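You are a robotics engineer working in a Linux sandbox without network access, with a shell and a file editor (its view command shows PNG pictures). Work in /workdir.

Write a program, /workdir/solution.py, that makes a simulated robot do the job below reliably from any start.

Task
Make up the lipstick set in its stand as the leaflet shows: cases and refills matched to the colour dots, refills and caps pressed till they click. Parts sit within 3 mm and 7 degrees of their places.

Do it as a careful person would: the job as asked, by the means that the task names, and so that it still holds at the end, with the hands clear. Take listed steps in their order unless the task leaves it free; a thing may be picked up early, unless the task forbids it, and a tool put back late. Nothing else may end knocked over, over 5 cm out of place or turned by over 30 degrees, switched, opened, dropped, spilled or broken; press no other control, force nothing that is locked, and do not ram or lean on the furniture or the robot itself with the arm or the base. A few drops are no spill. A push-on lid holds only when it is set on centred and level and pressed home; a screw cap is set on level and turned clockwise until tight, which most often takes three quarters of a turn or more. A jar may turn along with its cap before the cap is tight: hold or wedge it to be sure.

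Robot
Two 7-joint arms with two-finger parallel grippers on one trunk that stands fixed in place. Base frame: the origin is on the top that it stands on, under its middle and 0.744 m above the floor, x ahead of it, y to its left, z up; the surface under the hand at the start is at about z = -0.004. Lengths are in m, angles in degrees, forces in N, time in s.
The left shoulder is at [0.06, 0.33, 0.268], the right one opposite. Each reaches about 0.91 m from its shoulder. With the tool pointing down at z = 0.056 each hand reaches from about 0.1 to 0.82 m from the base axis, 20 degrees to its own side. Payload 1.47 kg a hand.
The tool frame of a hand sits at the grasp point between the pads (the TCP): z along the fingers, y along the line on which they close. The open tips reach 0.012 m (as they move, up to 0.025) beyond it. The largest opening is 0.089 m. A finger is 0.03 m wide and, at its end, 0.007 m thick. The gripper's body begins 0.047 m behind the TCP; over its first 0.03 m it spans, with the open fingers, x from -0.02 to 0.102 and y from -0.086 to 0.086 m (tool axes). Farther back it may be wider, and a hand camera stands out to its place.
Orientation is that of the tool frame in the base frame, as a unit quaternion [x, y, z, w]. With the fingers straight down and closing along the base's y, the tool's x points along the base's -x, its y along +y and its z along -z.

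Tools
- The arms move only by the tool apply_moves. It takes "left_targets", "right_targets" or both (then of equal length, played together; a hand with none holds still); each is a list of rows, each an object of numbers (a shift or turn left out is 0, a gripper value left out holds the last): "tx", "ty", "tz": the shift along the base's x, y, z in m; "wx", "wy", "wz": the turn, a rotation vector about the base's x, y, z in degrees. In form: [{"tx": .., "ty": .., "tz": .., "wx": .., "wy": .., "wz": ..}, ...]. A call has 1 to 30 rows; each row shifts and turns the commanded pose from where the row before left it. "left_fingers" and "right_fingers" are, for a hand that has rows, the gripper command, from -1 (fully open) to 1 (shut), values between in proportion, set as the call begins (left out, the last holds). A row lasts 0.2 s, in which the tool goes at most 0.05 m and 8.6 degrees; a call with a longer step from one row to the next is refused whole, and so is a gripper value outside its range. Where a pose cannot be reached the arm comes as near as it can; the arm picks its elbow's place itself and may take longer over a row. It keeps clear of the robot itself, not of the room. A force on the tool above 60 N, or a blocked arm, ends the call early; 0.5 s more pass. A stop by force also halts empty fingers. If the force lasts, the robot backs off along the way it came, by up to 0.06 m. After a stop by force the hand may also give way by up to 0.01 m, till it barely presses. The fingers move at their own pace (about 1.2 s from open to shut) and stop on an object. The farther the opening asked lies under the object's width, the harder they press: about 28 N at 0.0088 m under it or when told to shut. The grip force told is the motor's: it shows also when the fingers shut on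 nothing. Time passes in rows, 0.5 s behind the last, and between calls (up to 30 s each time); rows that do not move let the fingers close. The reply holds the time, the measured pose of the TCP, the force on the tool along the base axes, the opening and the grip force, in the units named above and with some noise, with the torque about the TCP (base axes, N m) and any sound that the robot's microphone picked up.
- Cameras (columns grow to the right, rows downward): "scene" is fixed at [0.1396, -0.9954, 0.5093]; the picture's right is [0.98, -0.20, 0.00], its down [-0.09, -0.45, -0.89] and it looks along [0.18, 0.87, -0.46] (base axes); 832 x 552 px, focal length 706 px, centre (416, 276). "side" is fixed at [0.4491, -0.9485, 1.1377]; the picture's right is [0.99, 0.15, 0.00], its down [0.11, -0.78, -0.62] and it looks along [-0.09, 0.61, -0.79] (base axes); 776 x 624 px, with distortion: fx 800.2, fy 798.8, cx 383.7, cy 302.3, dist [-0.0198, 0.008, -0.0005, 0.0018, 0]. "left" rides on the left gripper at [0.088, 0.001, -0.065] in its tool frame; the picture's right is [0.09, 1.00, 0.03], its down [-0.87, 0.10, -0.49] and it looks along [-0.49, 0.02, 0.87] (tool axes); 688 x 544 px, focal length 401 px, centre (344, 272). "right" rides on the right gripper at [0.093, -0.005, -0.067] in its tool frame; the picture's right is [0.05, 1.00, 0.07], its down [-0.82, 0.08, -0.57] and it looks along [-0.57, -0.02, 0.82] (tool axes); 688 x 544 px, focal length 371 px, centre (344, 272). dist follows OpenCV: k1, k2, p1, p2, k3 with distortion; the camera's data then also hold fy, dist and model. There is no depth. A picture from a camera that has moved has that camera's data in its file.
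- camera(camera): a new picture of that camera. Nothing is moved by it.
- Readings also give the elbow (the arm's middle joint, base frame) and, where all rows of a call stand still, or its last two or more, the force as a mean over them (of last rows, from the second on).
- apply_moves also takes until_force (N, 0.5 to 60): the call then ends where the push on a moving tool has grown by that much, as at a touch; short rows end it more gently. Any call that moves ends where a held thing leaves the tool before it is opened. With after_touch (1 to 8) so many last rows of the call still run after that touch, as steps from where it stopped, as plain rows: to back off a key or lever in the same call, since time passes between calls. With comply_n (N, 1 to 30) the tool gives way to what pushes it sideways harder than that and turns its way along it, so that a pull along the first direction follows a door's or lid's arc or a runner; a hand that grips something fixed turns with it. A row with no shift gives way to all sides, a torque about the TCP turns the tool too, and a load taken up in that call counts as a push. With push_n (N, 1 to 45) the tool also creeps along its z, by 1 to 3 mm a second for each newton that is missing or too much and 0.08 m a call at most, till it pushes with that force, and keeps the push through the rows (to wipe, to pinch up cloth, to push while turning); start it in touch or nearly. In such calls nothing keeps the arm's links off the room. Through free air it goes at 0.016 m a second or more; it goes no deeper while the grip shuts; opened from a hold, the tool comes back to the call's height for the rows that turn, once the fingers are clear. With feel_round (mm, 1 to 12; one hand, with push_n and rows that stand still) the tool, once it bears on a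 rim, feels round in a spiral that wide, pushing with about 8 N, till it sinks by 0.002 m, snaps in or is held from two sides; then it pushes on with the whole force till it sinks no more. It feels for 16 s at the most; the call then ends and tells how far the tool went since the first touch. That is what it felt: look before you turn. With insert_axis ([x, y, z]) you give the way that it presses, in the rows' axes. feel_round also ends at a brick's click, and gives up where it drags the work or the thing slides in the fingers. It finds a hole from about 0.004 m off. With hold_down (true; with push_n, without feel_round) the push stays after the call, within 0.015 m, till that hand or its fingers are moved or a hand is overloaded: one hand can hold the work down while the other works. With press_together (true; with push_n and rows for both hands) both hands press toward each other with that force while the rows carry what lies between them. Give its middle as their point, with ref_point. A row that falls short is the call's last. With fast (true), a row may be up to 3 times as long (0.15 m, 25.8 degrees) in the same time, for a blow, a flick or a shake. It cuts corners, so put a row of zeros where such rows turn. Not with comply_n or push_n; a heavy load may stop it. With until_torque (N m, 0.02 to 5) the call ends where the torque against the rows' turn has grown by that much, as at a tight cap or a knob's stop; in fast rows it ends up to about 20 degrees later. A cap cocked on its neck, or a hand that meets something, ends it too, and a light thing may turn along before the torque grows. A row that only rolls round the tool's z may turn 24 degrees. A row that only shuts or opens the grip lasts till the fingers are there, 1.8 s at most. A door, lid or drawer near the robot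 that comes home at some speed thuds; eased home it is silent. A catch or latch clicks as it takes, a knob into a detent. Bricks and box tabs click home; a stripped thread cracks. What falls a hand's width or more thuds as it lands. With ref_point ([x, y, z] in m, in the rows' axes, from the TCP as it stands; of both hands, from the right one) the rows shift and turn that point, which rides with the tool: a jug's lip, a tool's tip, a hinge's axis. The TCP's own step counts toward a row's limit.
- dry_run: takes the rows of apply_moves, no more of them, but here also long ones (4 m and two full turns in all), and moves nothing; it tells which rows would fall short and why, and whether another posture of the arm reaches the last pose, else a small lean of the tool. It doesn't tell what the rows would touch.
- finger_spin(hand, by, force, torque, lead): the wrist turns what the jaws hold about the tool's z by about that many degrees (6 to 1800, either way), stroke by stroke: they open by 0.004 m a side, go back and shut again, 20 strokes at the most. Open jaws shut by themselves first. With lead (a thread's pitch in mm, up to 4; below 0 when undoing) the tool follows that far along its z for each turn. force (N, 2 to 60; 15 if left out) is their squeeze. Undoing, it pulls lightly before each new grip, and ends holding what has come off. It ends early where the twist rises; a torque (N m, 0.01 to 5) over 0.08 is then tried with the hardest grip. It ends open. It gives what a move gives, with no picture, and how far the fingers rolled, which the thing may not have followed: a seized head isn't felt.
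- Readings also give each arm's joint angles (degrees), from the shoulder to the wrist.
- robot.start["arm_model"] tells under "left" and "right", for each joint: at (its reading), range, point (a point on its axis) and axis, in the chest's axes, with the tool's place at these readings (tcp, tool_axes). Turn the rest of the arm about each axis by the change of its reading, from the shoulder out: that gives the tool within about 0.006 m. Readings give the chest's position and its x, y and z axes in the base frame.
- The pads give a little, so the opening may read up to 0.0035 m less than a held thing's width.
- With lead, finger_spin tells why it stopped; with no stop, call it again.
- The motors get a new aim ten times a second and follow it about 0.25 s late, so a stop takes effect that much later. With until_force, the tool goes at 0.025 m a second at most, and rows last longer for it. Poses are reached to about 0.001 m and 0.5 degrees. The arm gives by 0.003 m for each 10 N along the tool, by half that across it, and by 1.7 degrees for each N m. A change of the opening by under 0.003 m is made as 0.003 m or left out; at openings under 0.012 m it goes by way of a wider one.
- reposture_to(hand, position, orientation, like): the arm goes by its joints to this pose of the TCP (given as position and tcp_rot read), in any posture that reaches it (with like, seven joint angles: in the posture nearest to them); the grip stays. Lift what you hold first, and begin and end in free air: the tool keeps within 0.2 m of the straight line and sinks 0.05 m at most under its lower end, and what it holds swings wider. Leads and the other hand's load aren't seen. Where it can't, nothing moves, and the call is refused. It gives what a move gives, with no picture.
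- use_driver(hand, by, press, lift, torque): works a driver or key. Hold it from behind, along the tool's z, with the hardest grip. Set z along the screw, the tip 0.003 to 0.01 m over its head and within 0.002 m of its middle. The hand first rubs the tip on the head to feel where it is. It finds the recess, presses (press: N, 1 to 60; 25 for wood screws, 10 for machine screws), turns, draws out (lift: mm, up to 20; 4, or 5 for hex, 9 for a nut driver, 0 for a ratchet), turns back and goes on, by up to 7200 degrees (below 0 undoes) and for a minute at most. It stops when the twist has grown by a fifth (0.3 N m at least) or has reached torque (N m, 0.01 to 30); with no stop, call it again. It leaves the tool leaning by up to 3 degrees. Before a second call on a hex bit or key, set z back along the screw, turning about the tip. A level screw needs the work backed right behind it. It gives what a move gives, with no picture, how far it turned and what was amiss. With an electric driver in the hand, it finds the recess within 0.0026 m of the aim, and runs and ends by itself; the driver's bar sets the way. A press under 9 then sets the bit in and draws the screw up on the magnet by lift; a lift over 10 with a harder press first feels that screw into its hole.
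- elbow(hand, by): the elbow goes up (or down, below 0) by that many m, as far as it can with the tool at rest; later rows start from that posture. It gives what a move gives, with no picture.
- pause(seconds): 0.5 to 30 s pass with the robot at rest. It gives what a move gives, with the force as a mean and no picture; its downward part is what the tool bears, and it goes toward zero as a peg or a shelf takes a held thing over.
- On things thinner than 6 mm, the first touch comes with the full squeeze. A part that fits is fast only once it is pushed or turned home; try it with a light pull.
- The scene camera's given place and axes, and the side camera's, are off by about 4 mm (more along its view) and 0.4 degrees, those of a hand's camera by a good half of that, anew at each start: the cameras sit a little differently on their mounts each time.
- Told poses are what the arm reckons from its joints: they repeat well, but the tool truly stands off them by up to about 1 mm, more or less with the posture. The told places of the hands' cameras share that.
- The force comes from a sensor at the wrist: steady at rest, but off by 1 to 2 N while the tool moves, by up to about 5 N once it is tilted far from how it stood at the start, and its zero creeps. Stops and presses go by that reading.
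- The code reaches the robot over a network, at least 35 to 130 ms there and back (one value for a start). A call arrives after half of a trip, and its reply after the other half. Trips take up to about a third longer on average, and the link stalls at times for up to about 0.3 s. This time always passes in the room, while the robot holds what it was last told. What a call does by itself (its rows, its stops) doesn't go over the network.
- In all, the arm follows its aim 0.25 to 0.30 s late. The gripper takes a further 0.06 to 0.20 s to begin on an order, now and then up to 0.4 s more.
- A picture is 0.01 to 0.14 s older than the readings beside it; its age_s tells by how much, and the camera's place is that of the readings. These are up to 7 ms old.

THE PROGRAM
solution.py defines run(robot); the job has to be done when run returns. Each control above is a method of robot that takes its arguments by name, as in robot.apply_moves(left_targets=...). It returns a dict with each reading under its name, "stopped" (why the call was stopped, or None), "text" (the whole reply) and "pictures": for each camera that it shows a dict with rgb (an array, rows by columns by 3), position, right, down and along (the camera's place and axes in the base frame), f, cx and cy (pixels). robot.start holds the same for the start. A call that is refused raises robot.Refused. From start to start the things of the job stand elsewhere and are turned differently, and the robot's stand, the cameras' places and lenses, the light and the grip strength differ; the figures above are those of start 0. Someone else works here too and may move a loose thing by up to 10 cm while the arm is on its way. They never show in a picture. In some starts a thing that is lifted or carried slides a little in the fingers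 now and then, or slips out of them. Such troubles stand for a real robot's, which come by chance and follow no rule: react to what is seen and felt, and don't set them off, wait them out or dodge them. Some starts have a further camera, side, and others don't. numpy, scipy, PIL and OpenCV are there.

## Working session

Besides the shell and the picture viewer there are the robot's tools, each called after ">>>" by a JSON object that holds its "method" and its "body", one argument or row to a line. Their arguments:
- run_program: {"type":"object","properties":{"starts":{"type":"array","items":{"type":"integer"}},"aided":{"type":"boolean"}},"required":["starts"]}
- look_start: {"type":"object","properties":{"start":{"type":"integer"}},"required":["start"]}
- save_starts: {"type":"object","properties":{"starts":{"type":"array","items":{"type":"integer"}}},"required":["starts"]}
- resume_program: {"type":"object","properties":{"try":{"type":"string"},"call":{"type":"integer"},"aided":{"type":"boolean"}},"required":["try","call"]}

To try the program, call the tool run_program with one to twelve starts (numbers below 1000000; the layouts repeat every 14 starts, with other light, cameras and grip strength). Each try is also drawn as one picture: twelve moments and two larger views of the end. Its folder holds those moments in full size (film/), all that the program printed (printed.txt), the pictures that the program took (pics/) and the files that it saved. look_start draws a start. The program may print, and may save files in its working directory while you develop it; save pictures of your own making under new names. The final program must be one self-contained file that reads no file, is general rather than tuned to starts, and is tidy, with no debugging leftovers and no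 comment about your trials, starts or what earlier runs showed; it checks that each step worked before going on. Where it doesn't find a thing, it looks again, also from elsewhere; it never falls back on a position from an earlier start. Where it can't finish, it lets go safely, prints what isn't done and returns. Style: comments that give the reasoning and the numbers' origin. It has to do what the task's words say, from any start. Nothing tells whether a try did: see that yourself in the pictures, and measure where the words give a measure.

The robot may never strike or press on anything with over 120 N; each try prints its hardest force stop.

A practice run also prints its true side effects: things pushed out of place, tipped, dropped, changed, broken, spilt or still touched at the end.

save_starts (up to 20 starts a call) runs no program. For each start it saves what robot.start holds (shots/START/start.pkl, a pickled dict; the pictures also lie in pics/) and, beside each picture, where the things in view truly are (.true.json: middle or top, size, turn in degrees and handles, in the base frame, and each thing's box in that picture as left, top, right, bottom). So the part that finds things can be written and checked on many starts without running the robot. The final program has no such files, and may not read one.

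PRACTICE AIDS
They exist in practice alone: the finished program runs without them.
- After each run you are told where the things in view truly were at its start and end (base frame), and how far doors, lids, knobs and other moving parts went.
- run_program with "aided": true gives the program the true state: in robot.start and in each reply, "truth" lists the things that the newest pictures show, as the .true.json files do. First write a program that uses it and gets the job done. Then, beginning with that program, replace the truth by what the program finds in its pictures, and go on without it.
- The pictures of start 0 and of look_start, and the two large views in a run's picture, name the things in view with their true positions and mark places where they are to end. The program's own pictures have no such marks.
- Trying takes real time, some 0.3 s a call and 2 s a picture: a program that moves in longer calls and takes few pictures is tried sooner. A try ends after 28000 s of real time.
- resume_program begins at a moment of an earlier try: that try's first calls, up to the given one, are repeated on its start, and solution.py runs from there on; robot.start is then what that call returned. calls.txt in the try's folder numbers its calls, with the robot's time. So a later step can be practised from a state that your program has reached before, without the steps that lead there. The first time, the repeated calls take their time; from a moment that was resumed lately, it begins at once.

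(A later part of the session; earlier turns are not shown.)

```bash
cd /workdir && cat src/d_arm.py src/e_picture.py src/f1_stand.py
```

```text
# --------------------------------------------------------------------------- the arms

TOUCH = 4.      # N; twice the force reading's error on the move


class Slipped(Setback):
    """The fingers no longer hold their part."""

    def __init__(self, arm):
        super().__init__(f'the {arm.load.kind.name} slipped out of the {arm.hand} hand')
        self.arm, self.part = arm, arm.carried


class Refused(Setback):
    """The robot would not make a move; nothing has moved."""


class Arm:
    """One arm: its readings and its moves. Both arms share one dict of readings."""

    def __init__(self, robot, hand, readings, room):
        self.robot, self.hand, self.readings, self.room = robot, hand, readings, room
        self.other = None
        self.load = None                    # the part in the fingers, in the tool frame
        self.clicked = False                # whether a catch was heard to take since this was cleared
        shot = readings['pictures'][hand]   # the camera's pose and its error, in the tool frame too
        self.camera_place = (shot['position'] - self.p) @ self.R
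        self.camera_axes = np.array([shot['right'], shot['down'], shot['along']]) @ self.R
        self.camera_error = find_camera_error(Picture(shot), self.p, self.R, self.opening)
        self.camera_white = np.zeros(2)     # shared with its pictures, and set once the stand is seen

    def _reading(self, name):
        return np.asarray(self.readings[f'{self.hand}_{name}'], float)

    q = property(lambda self: self._reading('joint angles') * DEG)
    p = property(lambda self: self._reading('position'))
    R = property(lambda self: Rotation.from_quat(self._reading('tcp_rot')).as_matrix())
    force = property(lambda self: self._reading('contact_force'))
    opening = property(lambda self: float(self._reading('grip_width')))
    carried = property(lambda self: self.load.moved(self.p, self.R))

    def spheres(self, q=None, guard=LINK_GUARD):
        """The arm as it stands, or all that it fills in the given postures."""
        tool = np.vstack([hand_spheres(self.opening), self.load.spheres() if self.load else NO_SPHERES])
        pose = (self.p, self.R) if q is None else tool_pose(self.hand, q)
        return np.concatenate([link_spheres(self.hand, self.q if q is None else q, guard),
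                               placed(tool, *pose)], -2).reshape(-1, 4)

    def call(self, control, **arguments):
        """Run a control of the robot and tell whether it ended at a touch that was asked for."""
        try:
            self.readings.update(getattr(self.robot, control)(**arguments))
        except self.robot.Refused as refusal:
            raise Refused(f'{control} was refused: {refusal}') from refusal
        self.clicked |= bool(re.search('heard:.*(snap|click)', self.readings['text']))
        for arm in (self, self.other):
            gone = re.search(f'{arm.hand} hand.*left the tool', self.readings['stopped'] or '')
            if arm.load and (gone or arm.opening < .4 * arm.load.width):
                slip, arm.load = Slipped(arm), None
                raise slip
        if self.readings['stopped'] and 'until_force' not in arguments:
            self.room.caution += .01 * (control == 'reposture_to')
            raise Setback(f'the {self.hand} arm met something: {self.readings["stopped"]}')
        return bool(self.readings['stopped'])

    def rows(self, shift, swing=(0, 0, 0), step=.025):
        """Equal rows for a straight move; a call takes 30, each of 8.6 degrees at most."""
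        count = int(np.clip(np.ceil(max(length(shift) / step, length(swing) / (6 * DEG))), 1, 27))
        row = np.r_[shift, np.divide(swing, DEG)] / count
        return [dict(zip(('tx', 'ty', 'tz', 'wx', 'wy', 'wz'), row.tolist()))] * count

    def play(self, rows, **options):
        return self.call('apply_moves', **{f'{self.hand}_targets': rows}, **options)

    def shift(self, shift, swing=(0, 0, 0), step=.025, **options):
        return self.play(self.rows(shift, swing, step), **options)

    def move(self, p, R, step=.025, **options):
        return self.shift(p - self.p, rotation_between(self.R, R), step, **options)

    def can_move(self, p, R):
        reply = self.robot.dry_run(**{f'{self.hand}_targets': self.rows(p - self.p, rotation_between(self.R, R))})
        return 'fall short' not in reply['text']

    def approach(self, p, R):
        """A straight move that ends at any touch; tells whether it arrived.

        It halts halfway, so that the rest can make up for the joints' friction.
        """
        halfway = p + min(.02, length(self.p - p) / 2) * unit(self.p - p)
        return not (self.move(halfway, R, step=.005, until_force=TOUCH + 1) or self.move(p, R, step=.003, until_force=TOUCH))

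    def touch_down(self, lowest):
        """Go straight down till the tool bears on something, at most to this height."""
        self.shift((lowest - self.p[2]) * Z, step=.002, until_force=TOUCH)
        self.unload()

    @contextmanager
    def reaching(self, out=Z):
        """Whatever happens on a reach into a tight place, the tool comes straight out again."""
        def back_out():
            way = (entry - self.p) @ out
            if way > .003:
                self.shift(way * out, step=.012)

        entry = self.p
        try:
            yield
        finally:
            try:
                back_out()
            finally:
                back_out()      # a slip cuts the first move short

    def unload(self):
        """Rise till the tool no longer presses down."""
        if self.force[2] > 2:
            self.shift((self.force[2] - 1) * give(self.hand, self.q)[2] * Z)

    def set_opening(self, opening):
        if abs(opening - self.opening) > .002:
            command = float(np.clip(1 - 2 * opening / FULL_OPENING, -1, 1))
            self.play([{}, {}], **{f'{self.hand}_fingers': command})

    def grip(self, part):
        """Shut the fingers on a part; the opening tells whether it is between them."""
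        opening = self.opening
        self.set_opening(0)
        if abs(self.opening - part.width) > .003:
            self.set_opening(opening)
            raise Setback(f'the fingers missed the {part.kind.name}')
        held = part.seen_from(self.p, self.R)
        axis = unit(held.axis * [1, 0, 1])
        self.load = replace(held, foot=held.middle * [1, 0, 1] - axis * held.height / 2, axis=axis)

    def release(self, opening):
        self.load = None
        self.set_opening(opening)

    def swing_to(self, q):
        """A straight joint move, halved as often as it takes. Tells whether the arm took this posture."""
        line = np.linspace(self.q, q, 9)
        points, facings = tool_pose(self.hand, line)
        # reposture_to lets the tool stray by 0.2 m and sink by 0.05 m; half of that is used.
        if (length(points - np.linspace(points[0], points[-1], 9)).max() > .1
                or points[[0, -1], 2].min() - points[:, 2].min() > .025):
            return self.swing_to(line[4]) and self.swing_to(q)
        try:
            self.call('reposture_to', hand=self.hand, position=points[-1].tolist(), like=(q / DEG).tolist(),
                      orientation=Rotation.from_matrix(facings[-1]).as_quat().tolist())
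        except Refused:
            if np.abs(q - self.q).max() > 12 * DEG:
                return self.swing_to(line[4]) and self.swing_to(q)
            self.move(points[-1], facings[-1])
        return length(link_spheres(self.hand, q) - link_spheres(self.hand, self.q)).max() < .04

    def travel(self, goal):
        """Go to a posture by a free route; plan anew where the arm has left it."""
        for _ in range(4):
            space = Space(self.room, self.hand, self.opening, self.other.spheres(), self.load)
            if all(self.swing_to(q) for q in space.route(self.q, goal)):
                return
        raise Setback(f'the {self.hand} arm does not take the posture asked')

    def give_way(self, spheres, gap=.025):
        """Draw back, by the least move, till the arm is well clear of these spheres."""
        if gaps_to(self.spheres()[(ARM_LINKS < 2).sum():], spheres).min() > gap:
            return
        space = Space(self.room, self.hand, self.opening, self.other.spheres(), self.load)
        q = self.q + RANDOM.normal(size=(6000, 7)) * RANDOM.uniform(.1, 1, (6000, 1)) * [1, .7, .4, .7, .4, .5, .3]
        q = q[(joint_room(q) > 5 * DEG) & plain(self.hand, q) & (tool_pose(self.hand, q)[0][:, 2] > .15)]
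        q = q[np.argsort(length((q - self.q) * LEVERS) + .1 * q[:, 2] ** 2)]
        for share in (1, .5, .1):
            for batch in np.array_split(q, 20):
                batch = batch[(space.gaps(batch) > share * ROOMY).all(1)]
                for posture in batch:
                    if gaps_to(self.spheres(posture)[(ARM_LINKS < 2).sum():], spheres).min() > share * (3 * gap + LINK_GUARD) - LINK_GUARD:
                        return self.travel(posture)

    def enter(self, ways, keep_free=NO_SPHERES, other_stays=False):
        """Go to the beginning of the first of these ways that the robot can take, and give that way."""
        failed, trouble = [], Setback(f'no free pose for the {self.hand} arm')
        for way in ways:
            if any(length((way.postures[0] - q) * LEVERS) < .15 for q in failed):
                continue
            try:
                if not other_stays:
                    self.other.give_way(np.vstack([keep_free, self.spheres(np.vstack([
                        .3 * self.q + .7 * way.postures[0], way.postures[[0, -1]]]))]))
                    if gaps_to(self.spheres(way.postures, guard=0), self.other.spheres()).min() < 0:
                        raise Setback(f'the {self.other.hand} arm cannot make room')
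                self.travel(way.postures[0])
                if len(way.poses) == 1 or self.can_move(*way.poses[-1]):
                    return way
            except Slipped:
                raise
            except Setback as setback:
                trouble = setback
            failed.append(way.postures[0])
            if len(failed) == 4:
                break
        raise trouble


# --------------------------------------------------------------------------- pictures

class Picture:
    """A camera picture with its projection.

    Colours are kept as logarithms, so that exposure and colour cast are mere offsets.
    """

    def __init__(self, shot, correction=0., white=None):
        self.white = white
        self.rgb = np.asarray(shot['rgb'], np.float32)
        self.origin = np.asarray(shot['position'], float) + correction
        self.axes = np.array([shot['right'], shot['down'], shot['along']], float)
        self.f, self.centre = shot['f'], np.array([shot['cx'], shot['cy']]) - 0.5
        # The 8 grey levels added keep the grain in black areas from looking like colour.
        self.log = np.log(cv2.GaussianBlur(self.rgb, (0, 0), 0.9) + 8)
        self.tint = -np.diff(self.log, axis=2)      # red over green, green over blue
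        self.cover = np.full(self.rgb.shape[:2], FAR, np.float32)   # distance of known bodies

    hidden = property(lambda self: self.cover < FAR)

    def project(self, points):
        local = (points - self.origin) @ self.axes.T
        return self.centre + self.f * local[..., :2] / np.maximum(local[..., 2:], 1e-3)

    def rays(self, pixels):
        local = (np.asarray(pixels, float) - self.centre) / self.f
        return unit(local @ self.axes[:2] + self.axes[2])

    def on_level(self, pixels, z):
        rays = self.rays(pixels)
        return self.origin + rays * (z - self.origin[2]) / np.minimum(rays[..., 2:], -1e-3)

    def read(self, image, pixels, outside=0):
        """Interpolated values of an image of this picture's size."""
        flat = np.clip(pixels, -9, 9999).reshape(-1, 2).astype(np.float32)
        count = len(flat)
        rows = np.resize(flat, (count // 512 + 1, 512, 2))     # remap takes no very long rows
        values = cv2.remap(image, rows, None, cv2.INTER_LINEAR, borderValue=(outside,) * 4)
        return values.reshape((-1,) + image.shape[2:])[:count].reshape(pixels.shape[:-1] + image.shape[2:])

    def at(self, image, points):
        return self.read(image, self.project(points))

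    def shows(self, points, pixels=None):
        """Whether points are in the picture with no known body in front of them."""
        return self.read(self.cover, (self.project(points) if pixels is None else pixels).round()) > length(points - self.origin)

    def region(self, corners):
        """The pixels covered by the convex body with these corners."""
        mask = np.zeros(self.cover.shape, np.uint8)
        corners = corners[(corners - self.origin) @ self.axes[2] > .01]
        if len(corners) > 2:
            cv2.fillConvexPoly(mask, cv2.convexHull(np.clip(self.project(corners), -2e4, 2e4).round().astype(np.int32)), 1)
        return mask.view(bool)

    def hide(self, corners, distance=0.):
        region = self.region(corners)
        self.cover[region] = np.minimum(self.cover[region], distance)

    def hide_spheres(self, spheres):
        ring = np.linspace(0, 2 * np.pi, 12, endpoint=False)[:, None]
        for centre, radius in zip(spheres[:, :3], spheres[:, 3]):
            ray = centre - self.origin
            if ray @ self.axes[2] > .3 * length(ray) > .4 * radius:
                a = unit(np.cross(ray, self.axes[0]))
                b = unit(np.cross(ray, a))
                self.hide(centre + (1.1 * radius + .001) * (np.cos(ring) * a + np.sin(ring) * b), length(ray) - radius)

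    def without(self, parts):
        """A copy in which these parts hide what is behind them too."""
        other = copy.copy(self)
        other.cover = self.cover.copy()
        for part in parts:
            other.hide_spheres(part.spheres())
        return other

    def step_across(self, points, outward, reach=2.5):
        """Colour just inside an edge less that just outside, and where that can be seen."""
        pixels = self.project(points)
        step = reach * unit(self.project(points + 1e-4 * outward) - pixels)
        change = self.read(self.log, pixels - step) - self.read(self.log, pixels + step)
        return change, self.shows(points, pixels - step) & self.shows(points, pixels + step)


def find_camera_error(picture, p, R, opening):
    """How far a hand camera sits from its told place, by where it sees its own black pads."""
    x, y, z = .0149, opening / 2 + .0003, tip_reach(opening)
    # Edges (from, to, outward) that stand against the background, short of the rounded corners.
    edges = [((.012, y, z), (-.012, y, z), -Y), ((-x, y, z - .004), (-x, y, z - .030), -Y),
             ((x, y + .002, z), (x, y + .005, z), Z), ((x, y + .0074, z - .003), (x, y + .0074, z - .011), Y)]
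    points = np.vstack([np.linspace(a, b, 12) * m for a, b, _ in edges for m in MIRROR.values()])
    outward = np.vstack([np.tile(out, (12, 1)) * m for _, _, out in edges for m in MIRROR.values()])
    along = np.vstack([np.tile(np.subtract(b, a), (12, 1)) * m for a, b, _ in edges for m in MIRROR.values()])
    square = unit(np.cross(along, points - (picture.origin - p) @ R))
    square *= np.sign((square * outward).sum(1, keepdims=True))

    def score(errors):
        world = p + (points - errors[:, None]) @ R.T
        return sum(np.tanh(-picture.step_across(world, square @ R.T, reach)[0].mean(-1)).mean(-1)
                   for reach in (1, 2, 4, 8, 16))

    return climb(score, np.zeros(3), np.full(3, .003))[0]


# --------------------------------------------------------------------------- the room

def find_table(pictures, easel):
    """The table's far and left edge, from the long straight edges that the pictures agree on.

    The far one lies behind the leaflet, the left one beyond the left arm's foot.
    """
    offsets = np.arange(-1.0, 1.0, .005)
    best = None
    for yaw in np.arange(-24, 24.1, 1.5) * DEG:
        total, edges = 0, []
        for axis, span in enumerate((np.arange(-.7, .7, .02), np.arange(-.05, .7, .012))):
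            normal, along = turn(2, yaw).T[[axis, 1 - axis]]
            points = offsets[:, None, None] * normal + span[:, None] * along
            votes = np.zeros(len(offsets))
            for picture in pictures:
                across, seen = picture.step_across(points, normal)
                lengthwise, _ = picture.step_across(points, along)
                # A change of 0.15 counts in full: length shall win over strength.
                sharp = np.clip((length(across) - 1.5 * length(lengthwise) - .04) / .15, 0, 1)
                share = (sharp * seen).sum(1) / (seen.sum(1) + 20)
                # The cameras' errors and the unknown height spread an edge by 15 mm.
                votes += ndimage.maximum_filter1d(share, 7) + .3 * share
            opposite = np.interp(offsets - TABLE_SIZE[axis], offsets, ndimage.maximum_filter1d(votes, 9))
            least = max((easel.corners() @ normal).max() - .03, (SHOULDER * MIRROR['left']) @ normal + .05)
            votes = (votes + .5 * opposite) * (offsets > least) * (offsets < TABLE_SIZE[axis] + .03)
            total += votes.max()
            edges.append(offsets[np.argmax(votes)])
        if best is None or total > best[0]:
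            best = total, yaw, edges
    _, yaw, edges = best
    return Block(turn(2, yaw) @ (np.r_[edges, 0] - TABLE_SIZE / 2), yaw, TABLE_SIZE)


def find_easel(pictures):
    """The leaflet's place: where its outline is lighter inside than outside."""
    t = np.linspace(.03, .97, 16)[:, None]
    corners = np.array([(0, -.5, 0), (0, .5, 0), (1, .5, 1), (1, -.5, 1)]) * EASEL_SIZE
    border = np.vstack([a + t * (b - a) for a, b in zip(corners, np.roll(corners, -1, 0))])
    inward = np.repeat(unit(np.roll(corners, 1, 0) - corners), len(t), 0)
    papers = [cv2.morphologyEx(picture.log.min(2), cv2.MORPH_CLOSE, np.ones((7, 7))) for picture in pictures]

    def score(poses, reach, step=1):
        inside, outside = [(border + s * reach * inward)[::step] * poses[:, None, [3, 4, 3]] @ turn(2, -poses[:, 2])
                           + poses[:, None, :3] * [1, 1, 0] for s in (1, -1)]
        total = 0
        for picture, paper in zip(pictures, papers):
            lighter = np.clip(picture.at(paper, inside) - picture.at(paper, outside), -.3, .3)
            total += ((lighter - .05) * (picture.shows(inside) & picture.shows(outside))).sum(1)
        return total

    poses = grid(np.arange(.29, .71, .015), np.arange(-.5, .55, .02), np.arange(-40, 41, 5) * DEG, [1.], [1.])
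    pose = poses[np.argmax(score(poses, .02, 2))]
    pose, _ = climb(lambda poses: sum(score(poses, reach) for reach in (.016, .008, .004)), pose, [.015, .015, .05, .02, .04])
    # The board's plane is found to a few mm, its top and sides only to some 20 mm.
    size = EASEL_SIZE * 1.08
    return Easel(np.r_[pose[:2], 0] + heading(pose[2]) * size[0] / 2, pose[2], size)


# --------------------------------------------------------------------------- stand and holder

class Face:
    """The pale top of the stand or the holder: a rectangle with round spots (x, y, radius) in rows."""

    def __init__(self, build, size, spots):
        self.build, self.size, self.spots = build, size, np.array(spots)
        # Points on all edges, each with the direction from the dark side to the pale one.
        ring = heading(np.arange(12) * 30 * DEG)
        points = [(x, y, 0) + radius * ring for x, y, radius in spots]
        paler = [ring] * len(spots)
        for side, along, count in ((X, Y, 6), (-X, Y, 6), (Y, X, 16), (-Y, X, 16)):
            points.append((side / 2 + np.linspace(-.44, .44, count)[:, None] * along) * size)
            paler.append(np.tile(-side, (count, 1)))
        self.points, self.paler = np.vstack(points), np.vstack(paler)

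    def contrast(self, picture, poses, reach):
        """Per edge point, from -1 to 1, for poses (x, y, z of the top, turn, scale); and which are seen."""
        R = turn(2, -poses[:, 3])
        change, seen = picture.step_across(poses[:, None, :3] + poses[:, 4, None, None] * self.points @ R,
                                           self.paler @ R, reach)
        # Whatever its colour, a spot or the table is darker than the top in green or in blue.
        step = -np.minimum(change[..., 1], change[..., 2])
        return seen * step / (np.abs(step) + .2), seen

    def pose_of(self, block):
        return np.r_[block.foot + block.size[2] * Z, block.yaw, block.size[0] / self.size[0]]

    def agreement(self, picture, block, seated=()):
        """The share of the edges in view that are really there, and the share that is in view."""
        covered = picture.without(block.home(*place) for place in seated)
        contrast, seen = self.contrast(covered, self.pose_of(block)[None], 2.5)
        return (contrast > .3).sum() / max(seen.sum(), 1), seen.mean()

    def fit(self, pictures, block, doubt=.003, free_scale=False):
        def score(poses):
            return sum(self.contrast(picture, poses, reach)[0].sum(1) for picture in pictures for reach in reaches)

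        pose = self.pose_of(block)
        pixel = min(length(picture.origin - pose[:3]) / picture.f for picture in pictures)
        for spread, reaches in ((doubt, (2.5, doubt / pixel + 2)), (.001, (1.2,))):
            pose, _ = climb(score, pose, spread * np.array([1, 1, 1.5, 10, 8 * free_scale]), count=120)
        return self.build(pose[:3] - self.size[2] * pose[4] * Z, pose[3], self.size * pose[4])

    def find(self, picture, level, scale, seated=()):
        """The block, if a good share of it is in the picture: any two spots a pitch apart suggest poses."""
        top, step = level + self.size[2] * scale, .002
        span = np.arange(-.35, .35, step)
        cells = (grid(span, span, [0]) + picture.on_level(picture.centre, top)).reshape(len(span), -1, 3)
        shade = picture.at(picture.log, cells).min(-1)
        dip = cv2.GaussianBlur(cv2.morphologyEx(shade, cv2.MORPH_BLACKHAT, np.ones((15, 15))), (0, 0), 2.5)
        peaks = (dip == ndimage.maximum_filter(dip, 9)) & (dip > .1) & picture.shows(cells)
        spots = cells[peaks][np.argsort(-dip[peaks])[:150]]
        pitch = (self.spots[1, 0] - self.spots[0, 0]) * scale
        poses = []
        for a, b in spots[np.argwhere(np.abs(cdist(spots, spots) / (2 * pitch) - 1) < .09)]:
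            if length(spots - (a + b) / 2).min() < .005:
                yaw, size = np.arctan2(*(b - a)[1::-1]), scale * length(b - a) / (2 * pitch)
                poses += [np.r_[a - turn(2, yaw) @ (x, y, 0) * size, yaw, size] for x, y, _ in self.spots]
        if not poses:
            return None
        pose = poses[np.argmax(self.contrast(picture, np.array(poses), 4)[0].sum(1))]
        # What looks larger than the scale says is nearer.
        middle = picture.origin + (pose[:3] - picture.origin) * scale / pose[4]
        block = self.fit([picture], self.build(middle - self.size[2] * scale * Z, pose[3], self.size * scale))
        there, in_view = self.agreement(picture, block, seated)[0], self.agreement(picture, block)[1]
        return block if there > .85 and in_view > .4 and abs(block.foot[2] - level) < .035 else None


# On the stand the spots are the colour dots and the gold rims of the sockets.
STAND_FACE = Face(Stand, STAND_SIZE, np.r_[np.c_[DOTS[:, :2], [.007] * 4], np.c_[SOCKETS[:, :2], [.0134] * 4 + [.009]]])
HOLDER_FACE = Face(Block, HOLDER_SIZE, np.c_[HOLES[:, :2], [.007] * 5])


def stand_white(pictures, stand):
    """The tint that one camera gives the stand's white top; overexposed pixels hardly count."""
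    blank = stand.to_world(grid(SOCKETS[:4, 0] + .0215, np.linspace(-.028, .028, 9), STAND_SIZE[2:]) * stand.scale)
    weights = [p.shows(blank) * np.where(p.at(p.rgb, blank).max(-1) < 250, 1, .02) for p in pictures]
    return np.average(np.vstack([p.at(p.tint, blank) for p in pictures]), 0, np.hstack(weights) + 1e-9)


def dot_colours(pictures, stand):
    """Each dot's tint, from the picture in which the lamp's glare washes it out least."""
    dots = stand.to_world((DOTS[:, None] + .004 * heading(np.arange(8) * 45 * DEG)) * stand.scale)
    tints = np.array([(np.median(p.at(p.tint, dots), 1) - p.white) * p.shows(dots).all(1, keepdims=True) for p in pictures])
    return tints[length(tints).argmax(0), range(len(DOTS))]
```

```bash
cd /workdir && cat src/f2_parts.py src/g_eyes.py
```

```text
# --------------------------------------------------------------------------- the parts

GOLD = heading(66 * DEG)[:2]    # its tint against white points this way


def bare_table(look, hidden, window):
    """How the table would look with nothing on it: the median over a window of so many pixels."""
    small, hidden = look[4::8, 4::8], hidden[4::8, 4::8]
    reach = np.linspace(-window / 16, window / 16, 9).round().astype(int)
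    padded = np.pad(np.where(hidden[..., None], np.inf, small), [(reach[-1],) * 2] * 2 + [(0, 0)], constant_values=np.inf)
    stack = np.sort([padded[i:i + len(small), j:j + small.shape[1]] for i, j in grid(reach, reach) + reach[-1]], 0)
    median = np.take_along_axis(stack, np.isfinite(stack).sum(0, keepdims=True) // 2, 0)[0]
    return cv2.resize(cv2.blur(np.where(np.isfinite(median), median, small), (3, 3)), look.shape[1::-1])


def facing_frame(picture, feet, axes):
    """For parts seen in a picture: the way to the camera, and the side and front of their cylinders."""
    view = unit(picture.origin - feet - .02 * axes)
    side = unit(np.cross(axes, view) + 1e-9)
    return view, side, np.cross(side, axes)


def outline(picture, kind, scale, feet, axes):
    """Points on the edges of a part for many poses, and the directions across those edges."""
    view, side, front = facing_frame(picture, feet, axes)
    # Rows of (side, front, height) for the points and for the edge's direction there.
    points, along, start = [], [], 0
    arc = heading(np.linspace(20, 160, 9) * DEG)
    for end, radius, _ in kind.zones:
        sides = grid((-radius, radius), [0], np.arange(start + .001, end, .0025))
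        points += [sides] + [radius * arc + height * Z for height in ((end,) if start else (0, end))]
        along += [0 * sides + Z] + [np.cross(Z, arc)] * (1 if start else 2)
        start = end
    basis = np.stack([side, front, axes], 1)
    points, along = np.vstack(points) @ basis, np.vstack(along) @ basis
    # The far half of a rim shows only on the end that is turned to the camera.
    head_on = ((axes * view).sum(1) > 0)[:, None, None]
    rim = np.where(head_on, start * Z - kind.zones[-1][1] * arc, -kind.zones[0][1] * arc)
    points = feet[:, None] + scale * np.hstack([points, rim @ basis])
    return points, np.cross(np.hstack([along, np.cross(Z, arc) @ basis]), view[:, None])


def outline_contrast(picture, kind, scale, feet, axes, reaches):
    """How clearly each of those points shows, from 0 to 1, and which are in view."""
    points, outward = outline(picture, kind, scale, feet, axes)
    contrast = 0
    for reach in reaches:
        change, seen = picture.step_across(points, outward, reach)
        step = length(change - .5 * change.mean(-1, keepdims=True))     # shading counts half
        contrast = contrast + seen * step ** 2 / (step ** 2 + (.07 if kind is CAP else .12) ** 2) / len(reaches)
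    return contrast, seen


def side_tints(picture, part, low, high):
    """The tints in view between two heights on the side of a part that faces the camera."""
    _, side, front = facing_frame(picture, part.foot, part.axis)
    ring = heading(np.linspace(65, 115, 5) * DEG)[:, :2] @ [side, front] * part.width / 2
    points = ring[:, None] + part.at(np.linspace(low, high, 8)[:, None] * part.scale)
    return picture.at(picture.tint, points)[picture.shows(points)] - picture.white


def note_tint(picture, part):
    starts = [0] + [zone[0] for zone in part.kind.zones]
    for start, (end, _, surface) in zip(starts, part.kind.zones):
        tints = side_tints(picture, part, start + .2 * (end - start), end - .3 * (end - start))
        if surface == 'colour' and len(tints) > 20:
            slant = np.arccos(abs(unit(picture.origin - part.middle) @ part.axis))
            part.tints.append((slant, np.median(tints, 0)))


def fit_held(pictures, load, p, R):
    """A part's pose between the fingers. They centre it; it can only slide and swivel between them."""
    pivot = load.at(np.clip((Z * (tip_reach(load.width) - .008) - load.foot) @ load.axis, .008, load.firm - .008))
    usual = np.array([.0012, .0004, .0012, 2 * DEG])
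    # The lipstick is cut on the slant, so only the firm length has a known outline.
    firm = replace(load.kind, zones=load.kind.zones[:-1]) if load.firm < load.height else load.kind
    # One picture alone cannot tell a shift along its line of sight.
    blind = unit(load.foot - (pictures[0].origin - p) @ R) * (len(pictures) == 1)

    def poses(values):
        swivel = turn(1, values[:, 3])
        return pivot + values[:, :3] + swivel @ (load.foot - pivot), swivel @ load.axis

    def score(values):
        feet, axes = poses(values)
        views = [outline_contrast(picture, firm, load.scale, p + feet @ R.T, axes @ R.T, (1.5, 4)) for picture in pictures]
        odd = np.log1p((values / usual) ** 2).sum(1) + ((values[:, :3] @ np.c_[Y, blind] / usual[1]) ** 2).sum(1)
        return np.mean([np.where(seen, contrast, .6).mean(1) for contrast, seen in views], 0) - .006 * odd

    tries = [climb(score, np.zeros(4), usual * [wide, 1, wide, wide], rounds=10, count=100 * wide) for wide in (1, 5)]
    (foot,), (axis,) = poses(max(tries, key=lambda fit: fit[1])[0][None])
    return replace(load, foot=foot, axis=axis)


class Surfaces:
    """A picture of the table, each pixel rated from -1 to 1 for each surface that parts have."""

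    def __init__(self, picture, room):
        self.room, self.scale = room, room.scale
        seated = [room.stand.home(*place) for place in room.seated]
        self.picture = picture = picture.without(seated)
        # These hide nothing that lies in front of them or on top, but they aren't table.
        for block in FOOT_PLATES + [room.easel]:
            picture.hide(block.corners(.002), FAR / 2)
        corners = room.stand.corners(.002)
        top = picture.on_level(np.argwhere(picture.region(corners))[:, ::-1], corners[:, 2].max() - .003)
        picture.hide(corners, length(top - picture.origin))
        self.pixel = min(length(picture.on_level(picture.centre, room.level) - picture.origin), .4) / picture.f
        tint = picture.tint - picture.white.astype(np.float32)
        look = np.dstack([tint, picture.log.mean(2)])
        on_holder = picture.region(room.holder.corners(.002) if room.holder else NO_SPHERES[:, :3]) & ~picture.hidden
        table = bare_table(look, on_holder | picture.hidden, .09 / self.pixel)
        if on_holder.any():
            holder = np.median(look[on_holder], 0)
            table[on_holder & (length(tint - holder[:2]) < length(tint - table[..., :2]))] = holder
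        wood, lighter = table[..., :2], (look - table)[..., 2]

        def off_hue(hue, least):
            """Distance to the tints of a hue that are clearly stronger than the wood's."""
            strength = np.maximum(tint @ hue, np.maximum(wood @ hue + .2, least))
            return length(tint - strength[..., None] * hue) / (.7 + strength)

        distances = {
            'table': np.hypot(length(tint - wood), .12 * lighter),
            'gold': off_hue(GOLD, .5),
            'colour': np.min([off_hue(hue, .45) for hue in unit(room.colours)], 0),
            # A cap is a milky grey that lets a little of the wood through.
            'clear': np.hypot(np.minimum(length(tint - .3 * wood + [0, .05]), length(tint - .65 * wood + [0, .04])),
                              .3 * np.minimum(lighter + .1, 0))}
        ratings = {}
        for surface, distance in distances.items():
            rest = np.min([d for name, d in distances.items() if name != surface], 0)
            ratings[surface] = np.tanh(2.5 * (rest - distance) / (rest + distance + .03)).astype(np.float32)
        # Where the table isn't behind it, a part shows by gold and colour that aren't the stand's own.
        spots = [(room.stand.to_world(np.r_[x, y, STAND_SIZE[2]] * self.scale), radius, 0) for x, y, radius in STAND_FACE.spots]
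        for foot, radius, height in spots + [(part.foot, part.width / 2, part.height) for part in seated]:
            ring = foot + (radius + .002) * heading(np.arange(12) * 30 * DEG)
            own = picture.region(np.vstack([ring, ring + height * Z]))
            ratings['gold'][own] = ratings['colour'][own] = 0
        vivid = np.maximum(ratings['gold'], ratings['colour']).clip(0)
        ratings['any'] = np.where(picture.hidden, vivid, -ratings.pop('table'))
        ratings['clear'][picture.hidden] = np.minimum(ratings['clear'][picture.hidden], .5)
        # The wrong surface of a part is still better than bare table.
        self.maps = {surface: (rating + ratings['any']) / 2 for surface, rating in ratings.items()}
        # The brush's glossy handle takes on the wood's tint; it shows as a dark stripe.
        stripe = cv2.morphologyEx(look[..., 2], cv2.MORPH_BLACKHAT, np.ones((int(.025 / self.pixel),) * 2))
        self.maps['black'] = np.where(picture.hidden, .25, np.tanh(10 * stripe - 1.5)) - vivid

    def skin(self, kind, feet, axes):
        """For each zone and for the end in view: its surface, sample points and area in the picture."""
        view, side, front = facing_frame(self.picture, feet, axes)
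        basis, head_on = np.stack([side, front, axes], 1) * self.scale, (axes * view).sum(1)
        arc, start = heading(np.arccos(np.linspace(-.8, .8, 5))), 0
        for end, radius, surface in kind.zones:
            count = int((end - start) / .003) + 1
            heights = start + (end - start) * (np.arange(count) + .5) / count
            points = (radius * arc + heights[:, None, None] * Z).reshape(-1, 3) @ basis
            yield surface, feet[:, None] + points, 2 * radius * (end - start) * np.sqrt(1 - head_on ** 2)
            start = end
        disc = np.sqrt(np.linspace(.05, .95, 12))[:, None] * heading(np.arange(12) * 2.4)
        points = np.where(head_on[:, None, None] > 0, radius * disc + end * Z, kind.zones[0][1] * disc) @ basis
        yield 'any', feet[:, None] + points, np.pi * radius ** 2 * np.abs(head_on)

    def halo(self, kind, feet, axes):
        """Points 4 mm outside a part's outline."""
        view, side, _ = facing_frame(self.picture, feet, axes)
        radius, height = kind.zones[0][1], kind.zones[-1][0]
        sides = grid((-radius - .004, radius + .004), np.linspace(0, height, 5)) @ np.stack([side, axes], 1)
        beyond = np.cross(view, side) * (radius * np.abs((axes * view).sum(1, keepdims=True)) + .004)
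        ends = [end + share * radius * side for end in (-beyond, height * axes + beyond) for share in (-.6, -.2, .2, .6)]
        return feet[:, None] + self.scale * np.hstack([sides, np.stack(ends, 1)])

    def rate(self, kind, feet, axes, edges=True):
        """For poses of a part: how well they match (1 at best), the share in view, and their rank."""
        picture, total, seen, weights, areas = self.picture, 0, 0, 0, 0
        for surface, points, area in self.skin(kind, feet, axes):
            rating, shown = picture.at(self.maps[surface], points), picture.shows(points)
            # The root lets narrow bands count too: they tell the kinds and their two ends apart.
            total += np.sqrt(area) * np.where(shown, rating, .25).mean(1)
            seen, weights, areas = seen + area * shown.mean(1), weights + np.sqrt(area), areas + area
        halo = self.halo(kind, feet, axes)
        match = total / weights - .6 * np.where(picture.shows(halo), picture.at(self.maps['any'], halo).clip(0), .6).mean(1)
        if edges:
            contrast, _ = outline_contrast(picture, kind, self.scale, feet, axes, (1.5, .0015 / self.pixel + 1))
            match = (match + contrast.mean(1)) / 2
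        # Of two that match alike, the one that explains more of the picture ranks higher.
        return match, seen / areas, match * np.sqrt(areas) * picture.f * self.pixel / .025 / length(
            feet + kind.gold * axes - picture.origin)

    def settle(self, part):
        """The part at the pose nearby that matches best, and its rating."""
        def poses(values):
            axes = turn(2, values[:, 2]) @ part.axis
            return part.middle + values * [1, 1, 0] - axes * part.height / 2, axes

        values, _ = climb(lambda v: self.rate(part.kind, *poses(v))[0], np.zeros(3), [.003, .003, 8 * DEG], rounds=8, count=64)
        feet, axes = poses(values[None])
        return (replace(part, foot=feet[0], axis=axes[0]), *np.ravel(self.rate(part.kind, feet, axes)))

    def guesses(self, pixel):
        """The parts that could explain a patch of gold."""
        near, guesses = np.linspace(-.006, .006, 5), []
        tops = [self.room.level + block.size[2] for block in self.room.blocks()
                if block.inset(self.picture.on_level(pixel, self.room.level + block.size[2] + .01)) > -.02]
        for kind, stance, floor in itertools.product(KINDS, (1, 0, -1), [self.room.level] + tops):
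            if stance and kind is BRUSH or stance < 0 and kind is REFILL:
                continue
            values = grid(near, near, [0] if stance else np.arange(0, 360, 15) * DEG)
            axes = stance * Z + (not stance) * heading(values[:, 2])
            height = {1: kind.gold, 0: kind.zones[0][1], -1: kind.zones[-1][0] - kind.gold}[stance]
            gold = self.picture.on_level(pixel, floor + height * self.scale) + values * [1, 1, 0]
            feet = gold - axes * kind.gold * self.scale
            ranks = self.rate(kind, feet, axes, edges=False)[2]
            part = Part(kind, feet[ranks.argmax()], axes[ranks.argmax()], self.scale)
            if self.room.floor_at(part.middle) == floor:
                guesses.append((ranks.max(), part))
        best = max((rank for rank, _ in guesses), default=0)
        return [part for rank, part in guesses if rank > max(.05, best - .25)]

    def update(self):
        """Bring the list of loose parts up to date, and give those that this picture shows well."""
        picture, room = self.picture, self.room

        def judged(part, seen):
            ray = picture.origin - part.middle
            return seen > .8 and length(ray) < .55 and unit(ray)[2] > np.cos(58 * DEG)

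        def overlap(a, b):
            return cdist(*(picture.project(part.spheres()[:, :3]) for part in (a, b))).min() < .009 / self.pixel

        # Every part has some gold on it, so new ones are looked for there.
        gold = cv2.GaussianBlur(self.maps['gold'].clip(0), (0, 0), .004 / self.pixel)
        pixels = np.argwhere((gold == ndimage.maximum_filter(gold, int(.012 / self.pixel))) & (gold > .03))[:, ::-1]
        places = picture.on_level(pixels, room.level + .03)
        pixels = pixels[(room.table.inset(places) > .015) & picture.shows(places)]
        rivals = [part for pixel in pixels[np.argsort(-picture.read(gold, pixels))[:24]] for part in self.guesses(pixel)]
        if room.holder:
            rivals += [Part(kind, foot, Z, self.scale) for foot in room.holder.to_world(HOLES * self.scale)
                       for kind in (BRUSH, REFILL) if self.rate(kind, foot[None], Z[None])[0] > .15]
        unjudged = [part for part in room.loose if not judged(part, self.rate(part.kind, part.foot[None], part.axis[None])[1])]
        entries = []
        for part in rivals + [part for part in room.loose if part not in unjudged]:
            found, match, seen, rank = self.settle(part)
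            # What was seen before, or rests as its kind is laid out, gets the benefit of the doubt.
            trust = 1.15 if part in room.loose else 1 if round(part.axis[2]) == part.kind.stands else .78
            entries.append((trust * rank, trust * match, seen, part, found))
        winners, shown = list(unjudged), []
        for _, match, seen, part, found in sorted(entries, key=lambda entry: -entry[0]):
            known = part in room.loose
            if not any(overlap(found, other) for other in winners if not (known and other in room.loose)):
                winners.append(part)
                part.foot, part.axis = found.foot, found.axis
                note_tint(picture, part)
                if match > .33 if known else match > .48 and judged(part, seen):
                    shown.append(part)
        room.loose = unjudged + shown
        return shown


# --------------------------------------------------------------------------- looking

class Eyes:
    """Takes pictures with the hand cameras and keeps the room up to date with them."""

    def __init__(self, robot, arms, room):
        self.robot, self.arms, self.room = robot, arms, room

    def masked(self, picture):
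        picture.hide_spheres(np.vstack([MAST_SPHERES, FLANGES]))
        for arm in self.arms:
            tool = hand_spheres(arm.opening)
            picture.hide_spheres(np.vstack([link_spheres(arm.hand, arm.q), placed(tool[tool[:, 3] > .005], arm.p, arm.R)]))
            for side in (1, -1):
                pad = arm.p + pad_corners(arm.opening) * [1, side, 1] @ arm.R.T
                picture.hide(pad, length(pad - picture.origin).min())
        if self.room.easel:
            picture.hide(self.room.easel.corners(low=.1), self.room.easel.distance(picture.origin))
        return picture

    def picture(self, arm):
        shot = self.robot.camera(camera=arm.hand)['pictures'][arm.hand]
        return self.masked(Picture(shot, arm.R @ arm.camera_error, arm.camera_white))

    def find_room(self):
        pictures = [self.masked(Picture(self.robot.start['pictures'][name])) for name in ('scene',) + HANDS]
        self.room.easel = find_easel(pictures)
        for picture in pictures:
            picture.hide(self.room.easel.corners(.02))
        self.room.table = find_table(pictures, self.room.easel)

    def views(self, arm, point, distance, slants, bearings=range(0, 360, 45), other_stays=False):
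        """Ways to aim a camera at a point, with nothing of the robot or the leaflet between."""
        options = []
        for slant, bearing, roll in grid(slants, bearings, range(0, 360, 45)) * DEG:
            if slant or not bearing:
                toward = -np.cos(slant) * Z + np.sin(slant) * heading(bearing)
                R = frame(toward, heading(roll + bearing + .01)) @ arm.camera_axes
                R = frame(R[:, 2], R[:, 1])
                p = point - distance * toward - R @ arm.camera_place
                options.append((1 + R[2, 2] + .7 * slant + .1 * RANDOM.random(), [(p, R)]))
        space = Space(self.room, arm.hand, arm.opening, arm.other.spheres() if other_stays else NO_SPHERES, arm.load)
        for way in space.ways(arm.q, options):
            (p, R), = way.poses
            camera = p + R @ arm.camera_place
            sight = beads(point + .03 * unit(camera - point), camera, .012)
            robot = np.vstack([space.robot, link_spheres(arm.hand, way.postures[0], LINK_GUARD)])
            if (gaps_to(sight, robot).min() > -LINK_GUARD and gaps_to(sight, MAST_SPHERES).min() > 0
                    and self.room.easel.distance(sight[:, :3]).min() > 0
                    and space.gaps(way.postures)[:, WALLS_AND_LEAFLET].min() > .02):
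                yield way

    def picture_from(self, arm, ways, **options):
        try:
            arm.enter(ways, **options)
        except Slipped:
            raise
        except Setback:
            return None
        return self.picture(arm)

    def look_at(self, point, distance, slants=(0, 25), arms=None):
        """A picture of a point from about that distance, by whichever camera gets there best, if any."""
        choices = [(arm, list(itertools.islice(self.views(arm, point, distance, slants), 60))) for arm in arms or self.arms]
        arm, ways = min(choices, key=lambda choice: choice[1][0].cost if choice[1] else np.inf)
        return self.picture_from(arm, ways, keep_free=beads(point, point + distance * Z, distance / 3))

    def survey(self, around, count=16):
        """Pictures of ever more of the table, working outward from a point."""
        room, step = self.room, .02
        xs, ys = np.arange(-.04, .8, step), np.arange(-.9, .9, step)
        cells = grid(xs, ys, [room.level + .01]).reshape(len(xs), len(ys), 3)
        reach = np.min([length((cells - SHOULDER * m)[..., :2]) for m in MIRROR.values()], 0)
        unseen = ((room.table.inset(cells) > .03) & (room.easel.inset(cells) < .01) & (reach > .06) & (reach < .7)
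                  & (length(cells) > .06)) / (1 + (length(cells - around) / .4) ** 2)
        fresh = np.ones(unseen.shape)
        for _ in range(count):
            gain = ndimage.gaussian_filter(unseen, .1 / step, mode='constant') * fresh * (unseen > 0)
            aim = cells[np.unravel_index(np.argmax(gain), gain.shape)]
            fresh[length(cells - aim) < .06] *= .1
            # From 0.34 m a pixel is about 1 mm, and the fingers stay over the brush.
            picture = self.look_at(aim, .34)
            if picture:
                steep = unit(picture.origin - cells)[..., 2] > np.cos(42 * DEG)
                seen = ndimage.binary_erosion(picture.shows(picture.project(cells)), border_value=1)
                unseen[seen & steep] *= .12
                yield picture

    def find_whole(self, face, picture, pictures):
        """A block, if the picture shows it. One that shows only in part gets pictures of its own."""
        room = self.room
        for _ in range(3):
            block = picture and face.find(picture, room.level, room.scale, room.seated * (face is STAND_FACE))
            if not block or room.stand and room.stand.inset(block.foot) > -.015:
                return None
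            if face.agreement(picture, block)[1] > .75:
                return block
            if picture := self.look_at(block.foot, .34):
                pictures.append(picture)
        return None

    def find_blocks(self, around):
        """Search for the stand and the holder, whichever is not known, and give the pictures taken."""
        room, pictures, tried = self.room, [], 0
        for picture in self.survey(around):
            pictures.append(picture)
            if not room.stand:
                room.stand = self.find_whole(STAND_FACE, picture, pictures)
                if room.stand and room.colours is None:
                    pictures += self.measure_stand(pictures[-1])
            while room.stand and not room.holder and tried < len(pictures):
                room.holder, tried = self.find_whole(HOLDER_FACE, pictures[tried], pictures), tried + 1
            if room.stand and (room.holder or len(pictures) > 14):
                for block in filter(None, (room.stand, room.holder)):
                    block.foot[2] = room.level
                return pictures
        raise Setback('the stand is nowhere to be seen')

    def measure_stand(self, first):
        """Close looks from both hands tell the stand's size from its distance, and the colours."""
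        room = self.room
        views = [[self.look_at(room.stand.to_world([x, 0, STAND_SIZE[2]]), .2, arms=[arm]) for x in (-.06, .06)]
                 for arm in self.arms]
        pictures = [picture for pair in views for picture in pair if picture]
        room.stand = STAND_FACE.fit(pictures + [first], room.stand, doubt=.008, free_scale=True)
        room.stand = STAND_FACE.fit(pictures or [first], room.stand, free_scale=len(pictures) > 1)
        room.scale, room.table.foot[2] = room.stand.scale, room.stand.foot[2]
        for arm in self.arms:
            own = [picture for picture in pictures + [first] if picture.white is arm.camera_white]
            if own:
                arm.camera_white[:] = stand_white(own, room.stand)
        room.colours = dot_colours(pictures + [first], room.stand)
        return pictures

    def check_blocks(self, picture):
        """Follow small shifts of the stand and the holder; forget one that is gone from its place."""
        room = self.room
        for name, face, seated in (('stand', STAND_FACE, room.seated), ('holder', HOLDER_FACE, ())):
            block = getattr(room, name)
            if not block or unit(picture.origin - block.foot)[2] < .6:
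                continue
            there, in_view = face.agreement(picture, block, seated)
            if in_view > .3 and there < .6:
                block = face.fit([picture], block)
                found = face.agreement(picture, block, seated)[0] > .65 and abs(block.foot[2] - room.level) < .012
                block.foot[2] = room.level
                if not found:
                    setattr(room, name, None)
                    self.find_blocks(block.foot)
                    raise Setback(f'the {name} has been moved')
                if in_view > .6:
                    setattr(room, name, block)

    def stand_in(self, picture):
        """The stand just as this picture has it, or None if too little of it shows."""
        room = self.room
        picture = picture.without(room.parts() + [arm.carried for arm in self.arms if arm.load])
        stand = STAND_FACE.fit([picture], room.stand, doubt=.002)
        there, in_view = STAND_FACE.agreement(picture, stand)
        return stand if there > .6 and in_view > .2 and abs(stand.foot[2] - room.level) < .005 else None

    def locate_stand(self, picture):
        self.check_blocks(picture)
        stand = self.stand_in(picture)
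        if not stand:
            self.scan(self.look_at(self.room.stand.foot, .3))
            raise Setback('the stand could not be made out from over its socket')
        self.room.stand = replace(stand, foot=np.r_[stand.foot[:2], self.room.level])
        return stand

    def take_aim(self, arm, socket):
        """Measure a held part against the stand below it, and give the stand as this hand sees it.

        The hand's own camera cannot tell how far off the part is, so the other looks across.
        Both see the stand, which takes the errors of the cameras' places out.
        """
        bearings = np.arctan2(arm.R[1, 1], arm.R[0, 1]) / DEG + np.array([0, 25, -25, 50, -50])
        across = self.picture_from(arm.other, self.views(arm.other, arm.carried.foot - .02 * Z, .25, (45, 60),
                                                         np.r_[bearings, bearings + 180], other_stays=True), other_stays=True)
        pictures = [self.picture(arm)]
        stand = self.locate_stand(pictures[0])
        if across and (same := self.stand_in(across)):
            across.origin += stand.over_socket(socket) - same.over_socket(socket)
            pictures.append(across)
        arm.load = fit_held(pictures, arm.load, arm.p, arm.R)
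        return stand

    def case_at_home(self, arm, socket):
        """Whether a case's gold neck shows where it should; on a lifted case, that place has the body's colour."""
        picture = self.picture(arm)
        case = (self.stand_in(picture) or self.room.stand).home(CASE, socket)
        body, neck = (complex(*side_tints(picture, case, low, low + .0035).sum(0)) for low in (.0195, .030))
        # The colour nearest to gold is orange, some 30 degrees of hue from it.
        return np.angle(neck * body.conjugate()) > 12 * DEG

    def scan(self, picture):
        """Bring the room up to date with a picture, and give the loose parts that it shows well."""
        if not picture:
            return []
        self.check_blocks(picture)
        return Surfaces(picture, self.room).update()

    def confirm(self, part, slants=(25, 40)):
        """Look at a part, from a second side if need be, and forget it if it isn't there."""
        for arms in (None, self.arms[:1], self.arms[1:]):
            if part not in self.room.loose or part in self.scan(self.look_at(part.middle, .26, slants, arms)):
                return
        self.room.loose = [other for other in self.room.loose if other is not part]

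    def gather(self, kind, count, around):
        """Look till just so many loose parts of a kind are known, and their colours; give them."""
        def known():
            return [part for part in self.room.loose if part.kind is kind]

        pictures, checked = self.survey(around), []
        while True:
            # Seen from less than 36 degrees off its axis, a case looks too much like the table.
            doubtful = [part for part in known() if part not in checked and (
                len(known()) > count or kind in (CASE, REFILL) and all(slant < 36 * DEG for slant, _ in part.tints))]
            if doubtful and len(known()) >= count:
                checked.append(doubtful[0])
                self.confirm(doubtful[0], (42, 52))
            elif len(known()) < count and (picture := next(pictures, None)):
                self.scan(picture)
            else:
                return known()
```

```bash
cd /workdir && cat src/h_grasps.py
```

```text
# --------------------------------------------------------------------------- tool poses

WORK_AREA = np.array([.28, 0, 0])   # between the arms, where both reach well
LIFT = .065     # a straight lift this long clears everything on the table but the brush


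def upright(part):
    return abs(part.axis[2]) > .7


def by_head(load):
    """Whether a part's foot points out of the fingers, so that it can be put in from above."""
    return load.axis[2] < -.8


def grasps(part, lean, height, across=None, skew=0.):
    """Options to take a loose part at this height over its foot.

    The tool leans in the plane of its pads. 'across' is where on the fingertips' edge the
    part is taken, from the middle toward the lower corner. A lying part may be taken
    askew: the shutting fingers swing it into line.
    """
    tips = part.at(height)
    if upright(part):
        yaws = np.arange(0, 360, 15) * DEG
        # So near the lower corner that this dips by 2.5 mm only and will clear the stand.
        usual = PAD_HALF_WIDTH - .0025 / max(np.sin(abs(lean)), .0025 / PAD_HALF_WIDTH)
    else:
        yaws = np.arctan2(part.axis[1], part.axis[0]) + skew + np.array([0, np.pi])
        # The tips reach well past the axis, but stay 3 mm over the table.
        tips = tips - Z * min(part.width / 2 - .003, .006)
        usual = PAD_HALF_WIDTH * (lean != 0)
    across = (usual if across is None else across) * (-1 if lean < 0 else 1)
    options = []
    for R in turn(2, yaws) @ TOOL_DOWN @ turn(1, lean):
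        p = tips + R @ [across, 0, -tip_reach(part.width)]
        back = Z if part.kind is BRUSH else -R[:, 2]
        options.append(((abs(lean) + 2 * abs(skew)) / (25 * DEG), [(p + LIFT * back, R), (p, R)]))
    return options


def ready_grasps(part):
    """Grasps from which a part can go straight in, or straight to the other hand."""
    if part.axis[2] > .7:
        return [option for lean in np.array([0, 15, -15, 30, -30]) * DEG
                for option in grasps(part, lean, part.kind.hold * part.scale)]
    return grasps(part, 0, .013 * upright(part))


def makeshift_grasps(part):
    """Grasps good enough to get a part out of a tight place."""
    leans = np.array([0, 10, 20, 30, 45, 60, -10, -20, -30]) * DEG
    if upright(part):
        return [option for lean in leans for across in (None, -.008)
                for option in grasps(part, lean, part.kind.hold * part.scale, across)]
    return [(cost + abs(share - .5), poses) for lean in leans for skew in np.array([0, 15, -15, 30, -30]) * DEG
            for share in ((.2, .5, .8) if lean else (0, .5, 1))
            for cost, poses in grasps(part, lean, share * part.firm, skew=skew)]


def pose_for(load, foot, axis, across):
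    """The tool pose that brings a held part there, with the fingers closing along 'across'."""
    R = frame(axis, across) @ frame(load.axis, Y).T
    return foot - R @ load.foot, R


def from_above(pose, height=LIFT):
    return [(pose[0] + height * Z, pose[1]), pose]


def held_by_head(part, hold=None):
    """A part in the tool frame, lined up with the fingers, whose tips end at this height over its foot."""
    return replace(part, foot=Z * (tip_reach(part.width) + (hold or part.kind.hold * part.scale)), axis=-Z)


def insertions(stand, load, socket):
    """Options to put a held part in; best with the camera over the dots, where nothing hides them."""
    home = stand.home(load.kind, socket)
    return [(.25 * (1 + np.sin(yaw)) + .5 * (abs(np.sin(yaw)) < .45),
             from_above(pose_for(load, home.foot, Z, -heading(stand.yaw + yaw + 90 * DEG)), max(LIFT, load.height - .005)))
            for yaw in np.arange(0, 360, 15) * DEG]


def with_detour(options, shift):
    """The same options, after a dip to a point that is so far from their end."""
    return [(cost, [(over, R), (over + shift * [1, 1, 0], R), (p + shift, R), (over + shift * [1, 1, 0], R), (over, R), (p, R)])
            for cost, ((over, R), (p, _)) in options]


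def open_spots(room, spots, near):
    """The spots with their costs, the best first: on bare table and not far from a point."""
    costs = 25 * np.maximum(.08 - room.openness(spots), 0) + 3 * length((spots - near)[:, :2])
    return [(costs[i], spots[i]) for i in np.argsort(costs)]


def offerings(room, load, hand):
    """Options to hold a part out between the arms, its head toward the other hand."""
    spots = open_spots(room, grid(np.arange(.2, .42, .05), np.arange(-.16, .2, .07), [room.level]), WORK_AREA)
    options = []
    for (cost, spot), (z, bearing, rise) in itertools.product(spots[:5] + spots[5::6], grid((.11, .16, .24), (70, 90, 110), (25, 45, 60))):
        axis = MIRROR[OTHER[hand]] * (turn(2, -bearing * DEG) @ turn(1, -rise * DEG) @ X)
        for across in (np.cross(Z, axis), np.cross(axis, Z)):
            p, R = pose_for(load, spot + z * Z, axis, across)
            # Best with both tools pointing downward alike, and low, where a part has not far to fall.
            if R[2, 2] < .05:
                options.append((cost + 2 * abs(R[2, 2] + axis[2]) + 8 * z, [(p, R)]))
    return options


def receptions(part, giver_R):
    """Options to take a part by its head. The fingers cross those that hold it, so each pair lines it up one way."""
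    poses = [pose_for(held_by_head(part), part.foot, part.axis, side * np.cross(part.axis, giver_R[:, 1])) for side in (1, -1)]
    return [(0, [(p + (part.height - part.kind.hold + .02) * part.axis, R), (p, R)]) for p, R in poses]


def at_rest(part, level):
    """The part standing or lying squarely on the table, below where it is."""
    axis = Z * np.sign(part.axis[2]) if upright(part) else unit(part.axis * [1, 1, 0])
    middle = np.r_[part.middle[:2], level + (part.height if upright(part) else part.width) / 2]
    return replace(part, foot=middle - axis * part.height / 2, axis=axis)


def resting_places(room, load, p, R):
    """Options to put a held part down in the open near p, with the tool leaning as in R."""
    part = at_rest(load.moved(p, R), room.level)
    spots = grid(np.arange(.2, .45, .025), np.arange(-.4, .41, .025), [part.middle[2]])
    return [(cost, from_above((spot - spin @ R @ load.middle, spin @ R)))
            for cost, spot in open_spots(room, spots, (2 * WORK_AREA + part.middle) / 3)[:30:2]
            for spin in turn(2, np.arange(0, 360, 45) * DEG)]


def strokes(room, part):
    """Options to roll a lying part into the open under the edge of the shut fingertips.

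    The part goes half as far as the tips, so these have to start that far behind its top.
    The poses are 10 mm over it, and the rest of the way down is felt.
    """
    sides = np.cross([Z, -Z], part.axis)
    side = sides[np.argmax(room.openness(part.middle + .02 * sides, but=part))]
    top, options = part.at(.45 * part.firm) + (part.width / 2 + tip_reach(0) + .01) * Z, []
    for roll, across in itertools.product((.02, .012, .007, .004, .002), (part.axis, -part.axis)):
        start, R = top + (PAD_HALF_WIDTH - .002 - roll) * side, frame(-Z, across)
        options.append((-200 * roll, from_above((start, R)) + [(start + 2 * roll * side, R)]))
    return options
```

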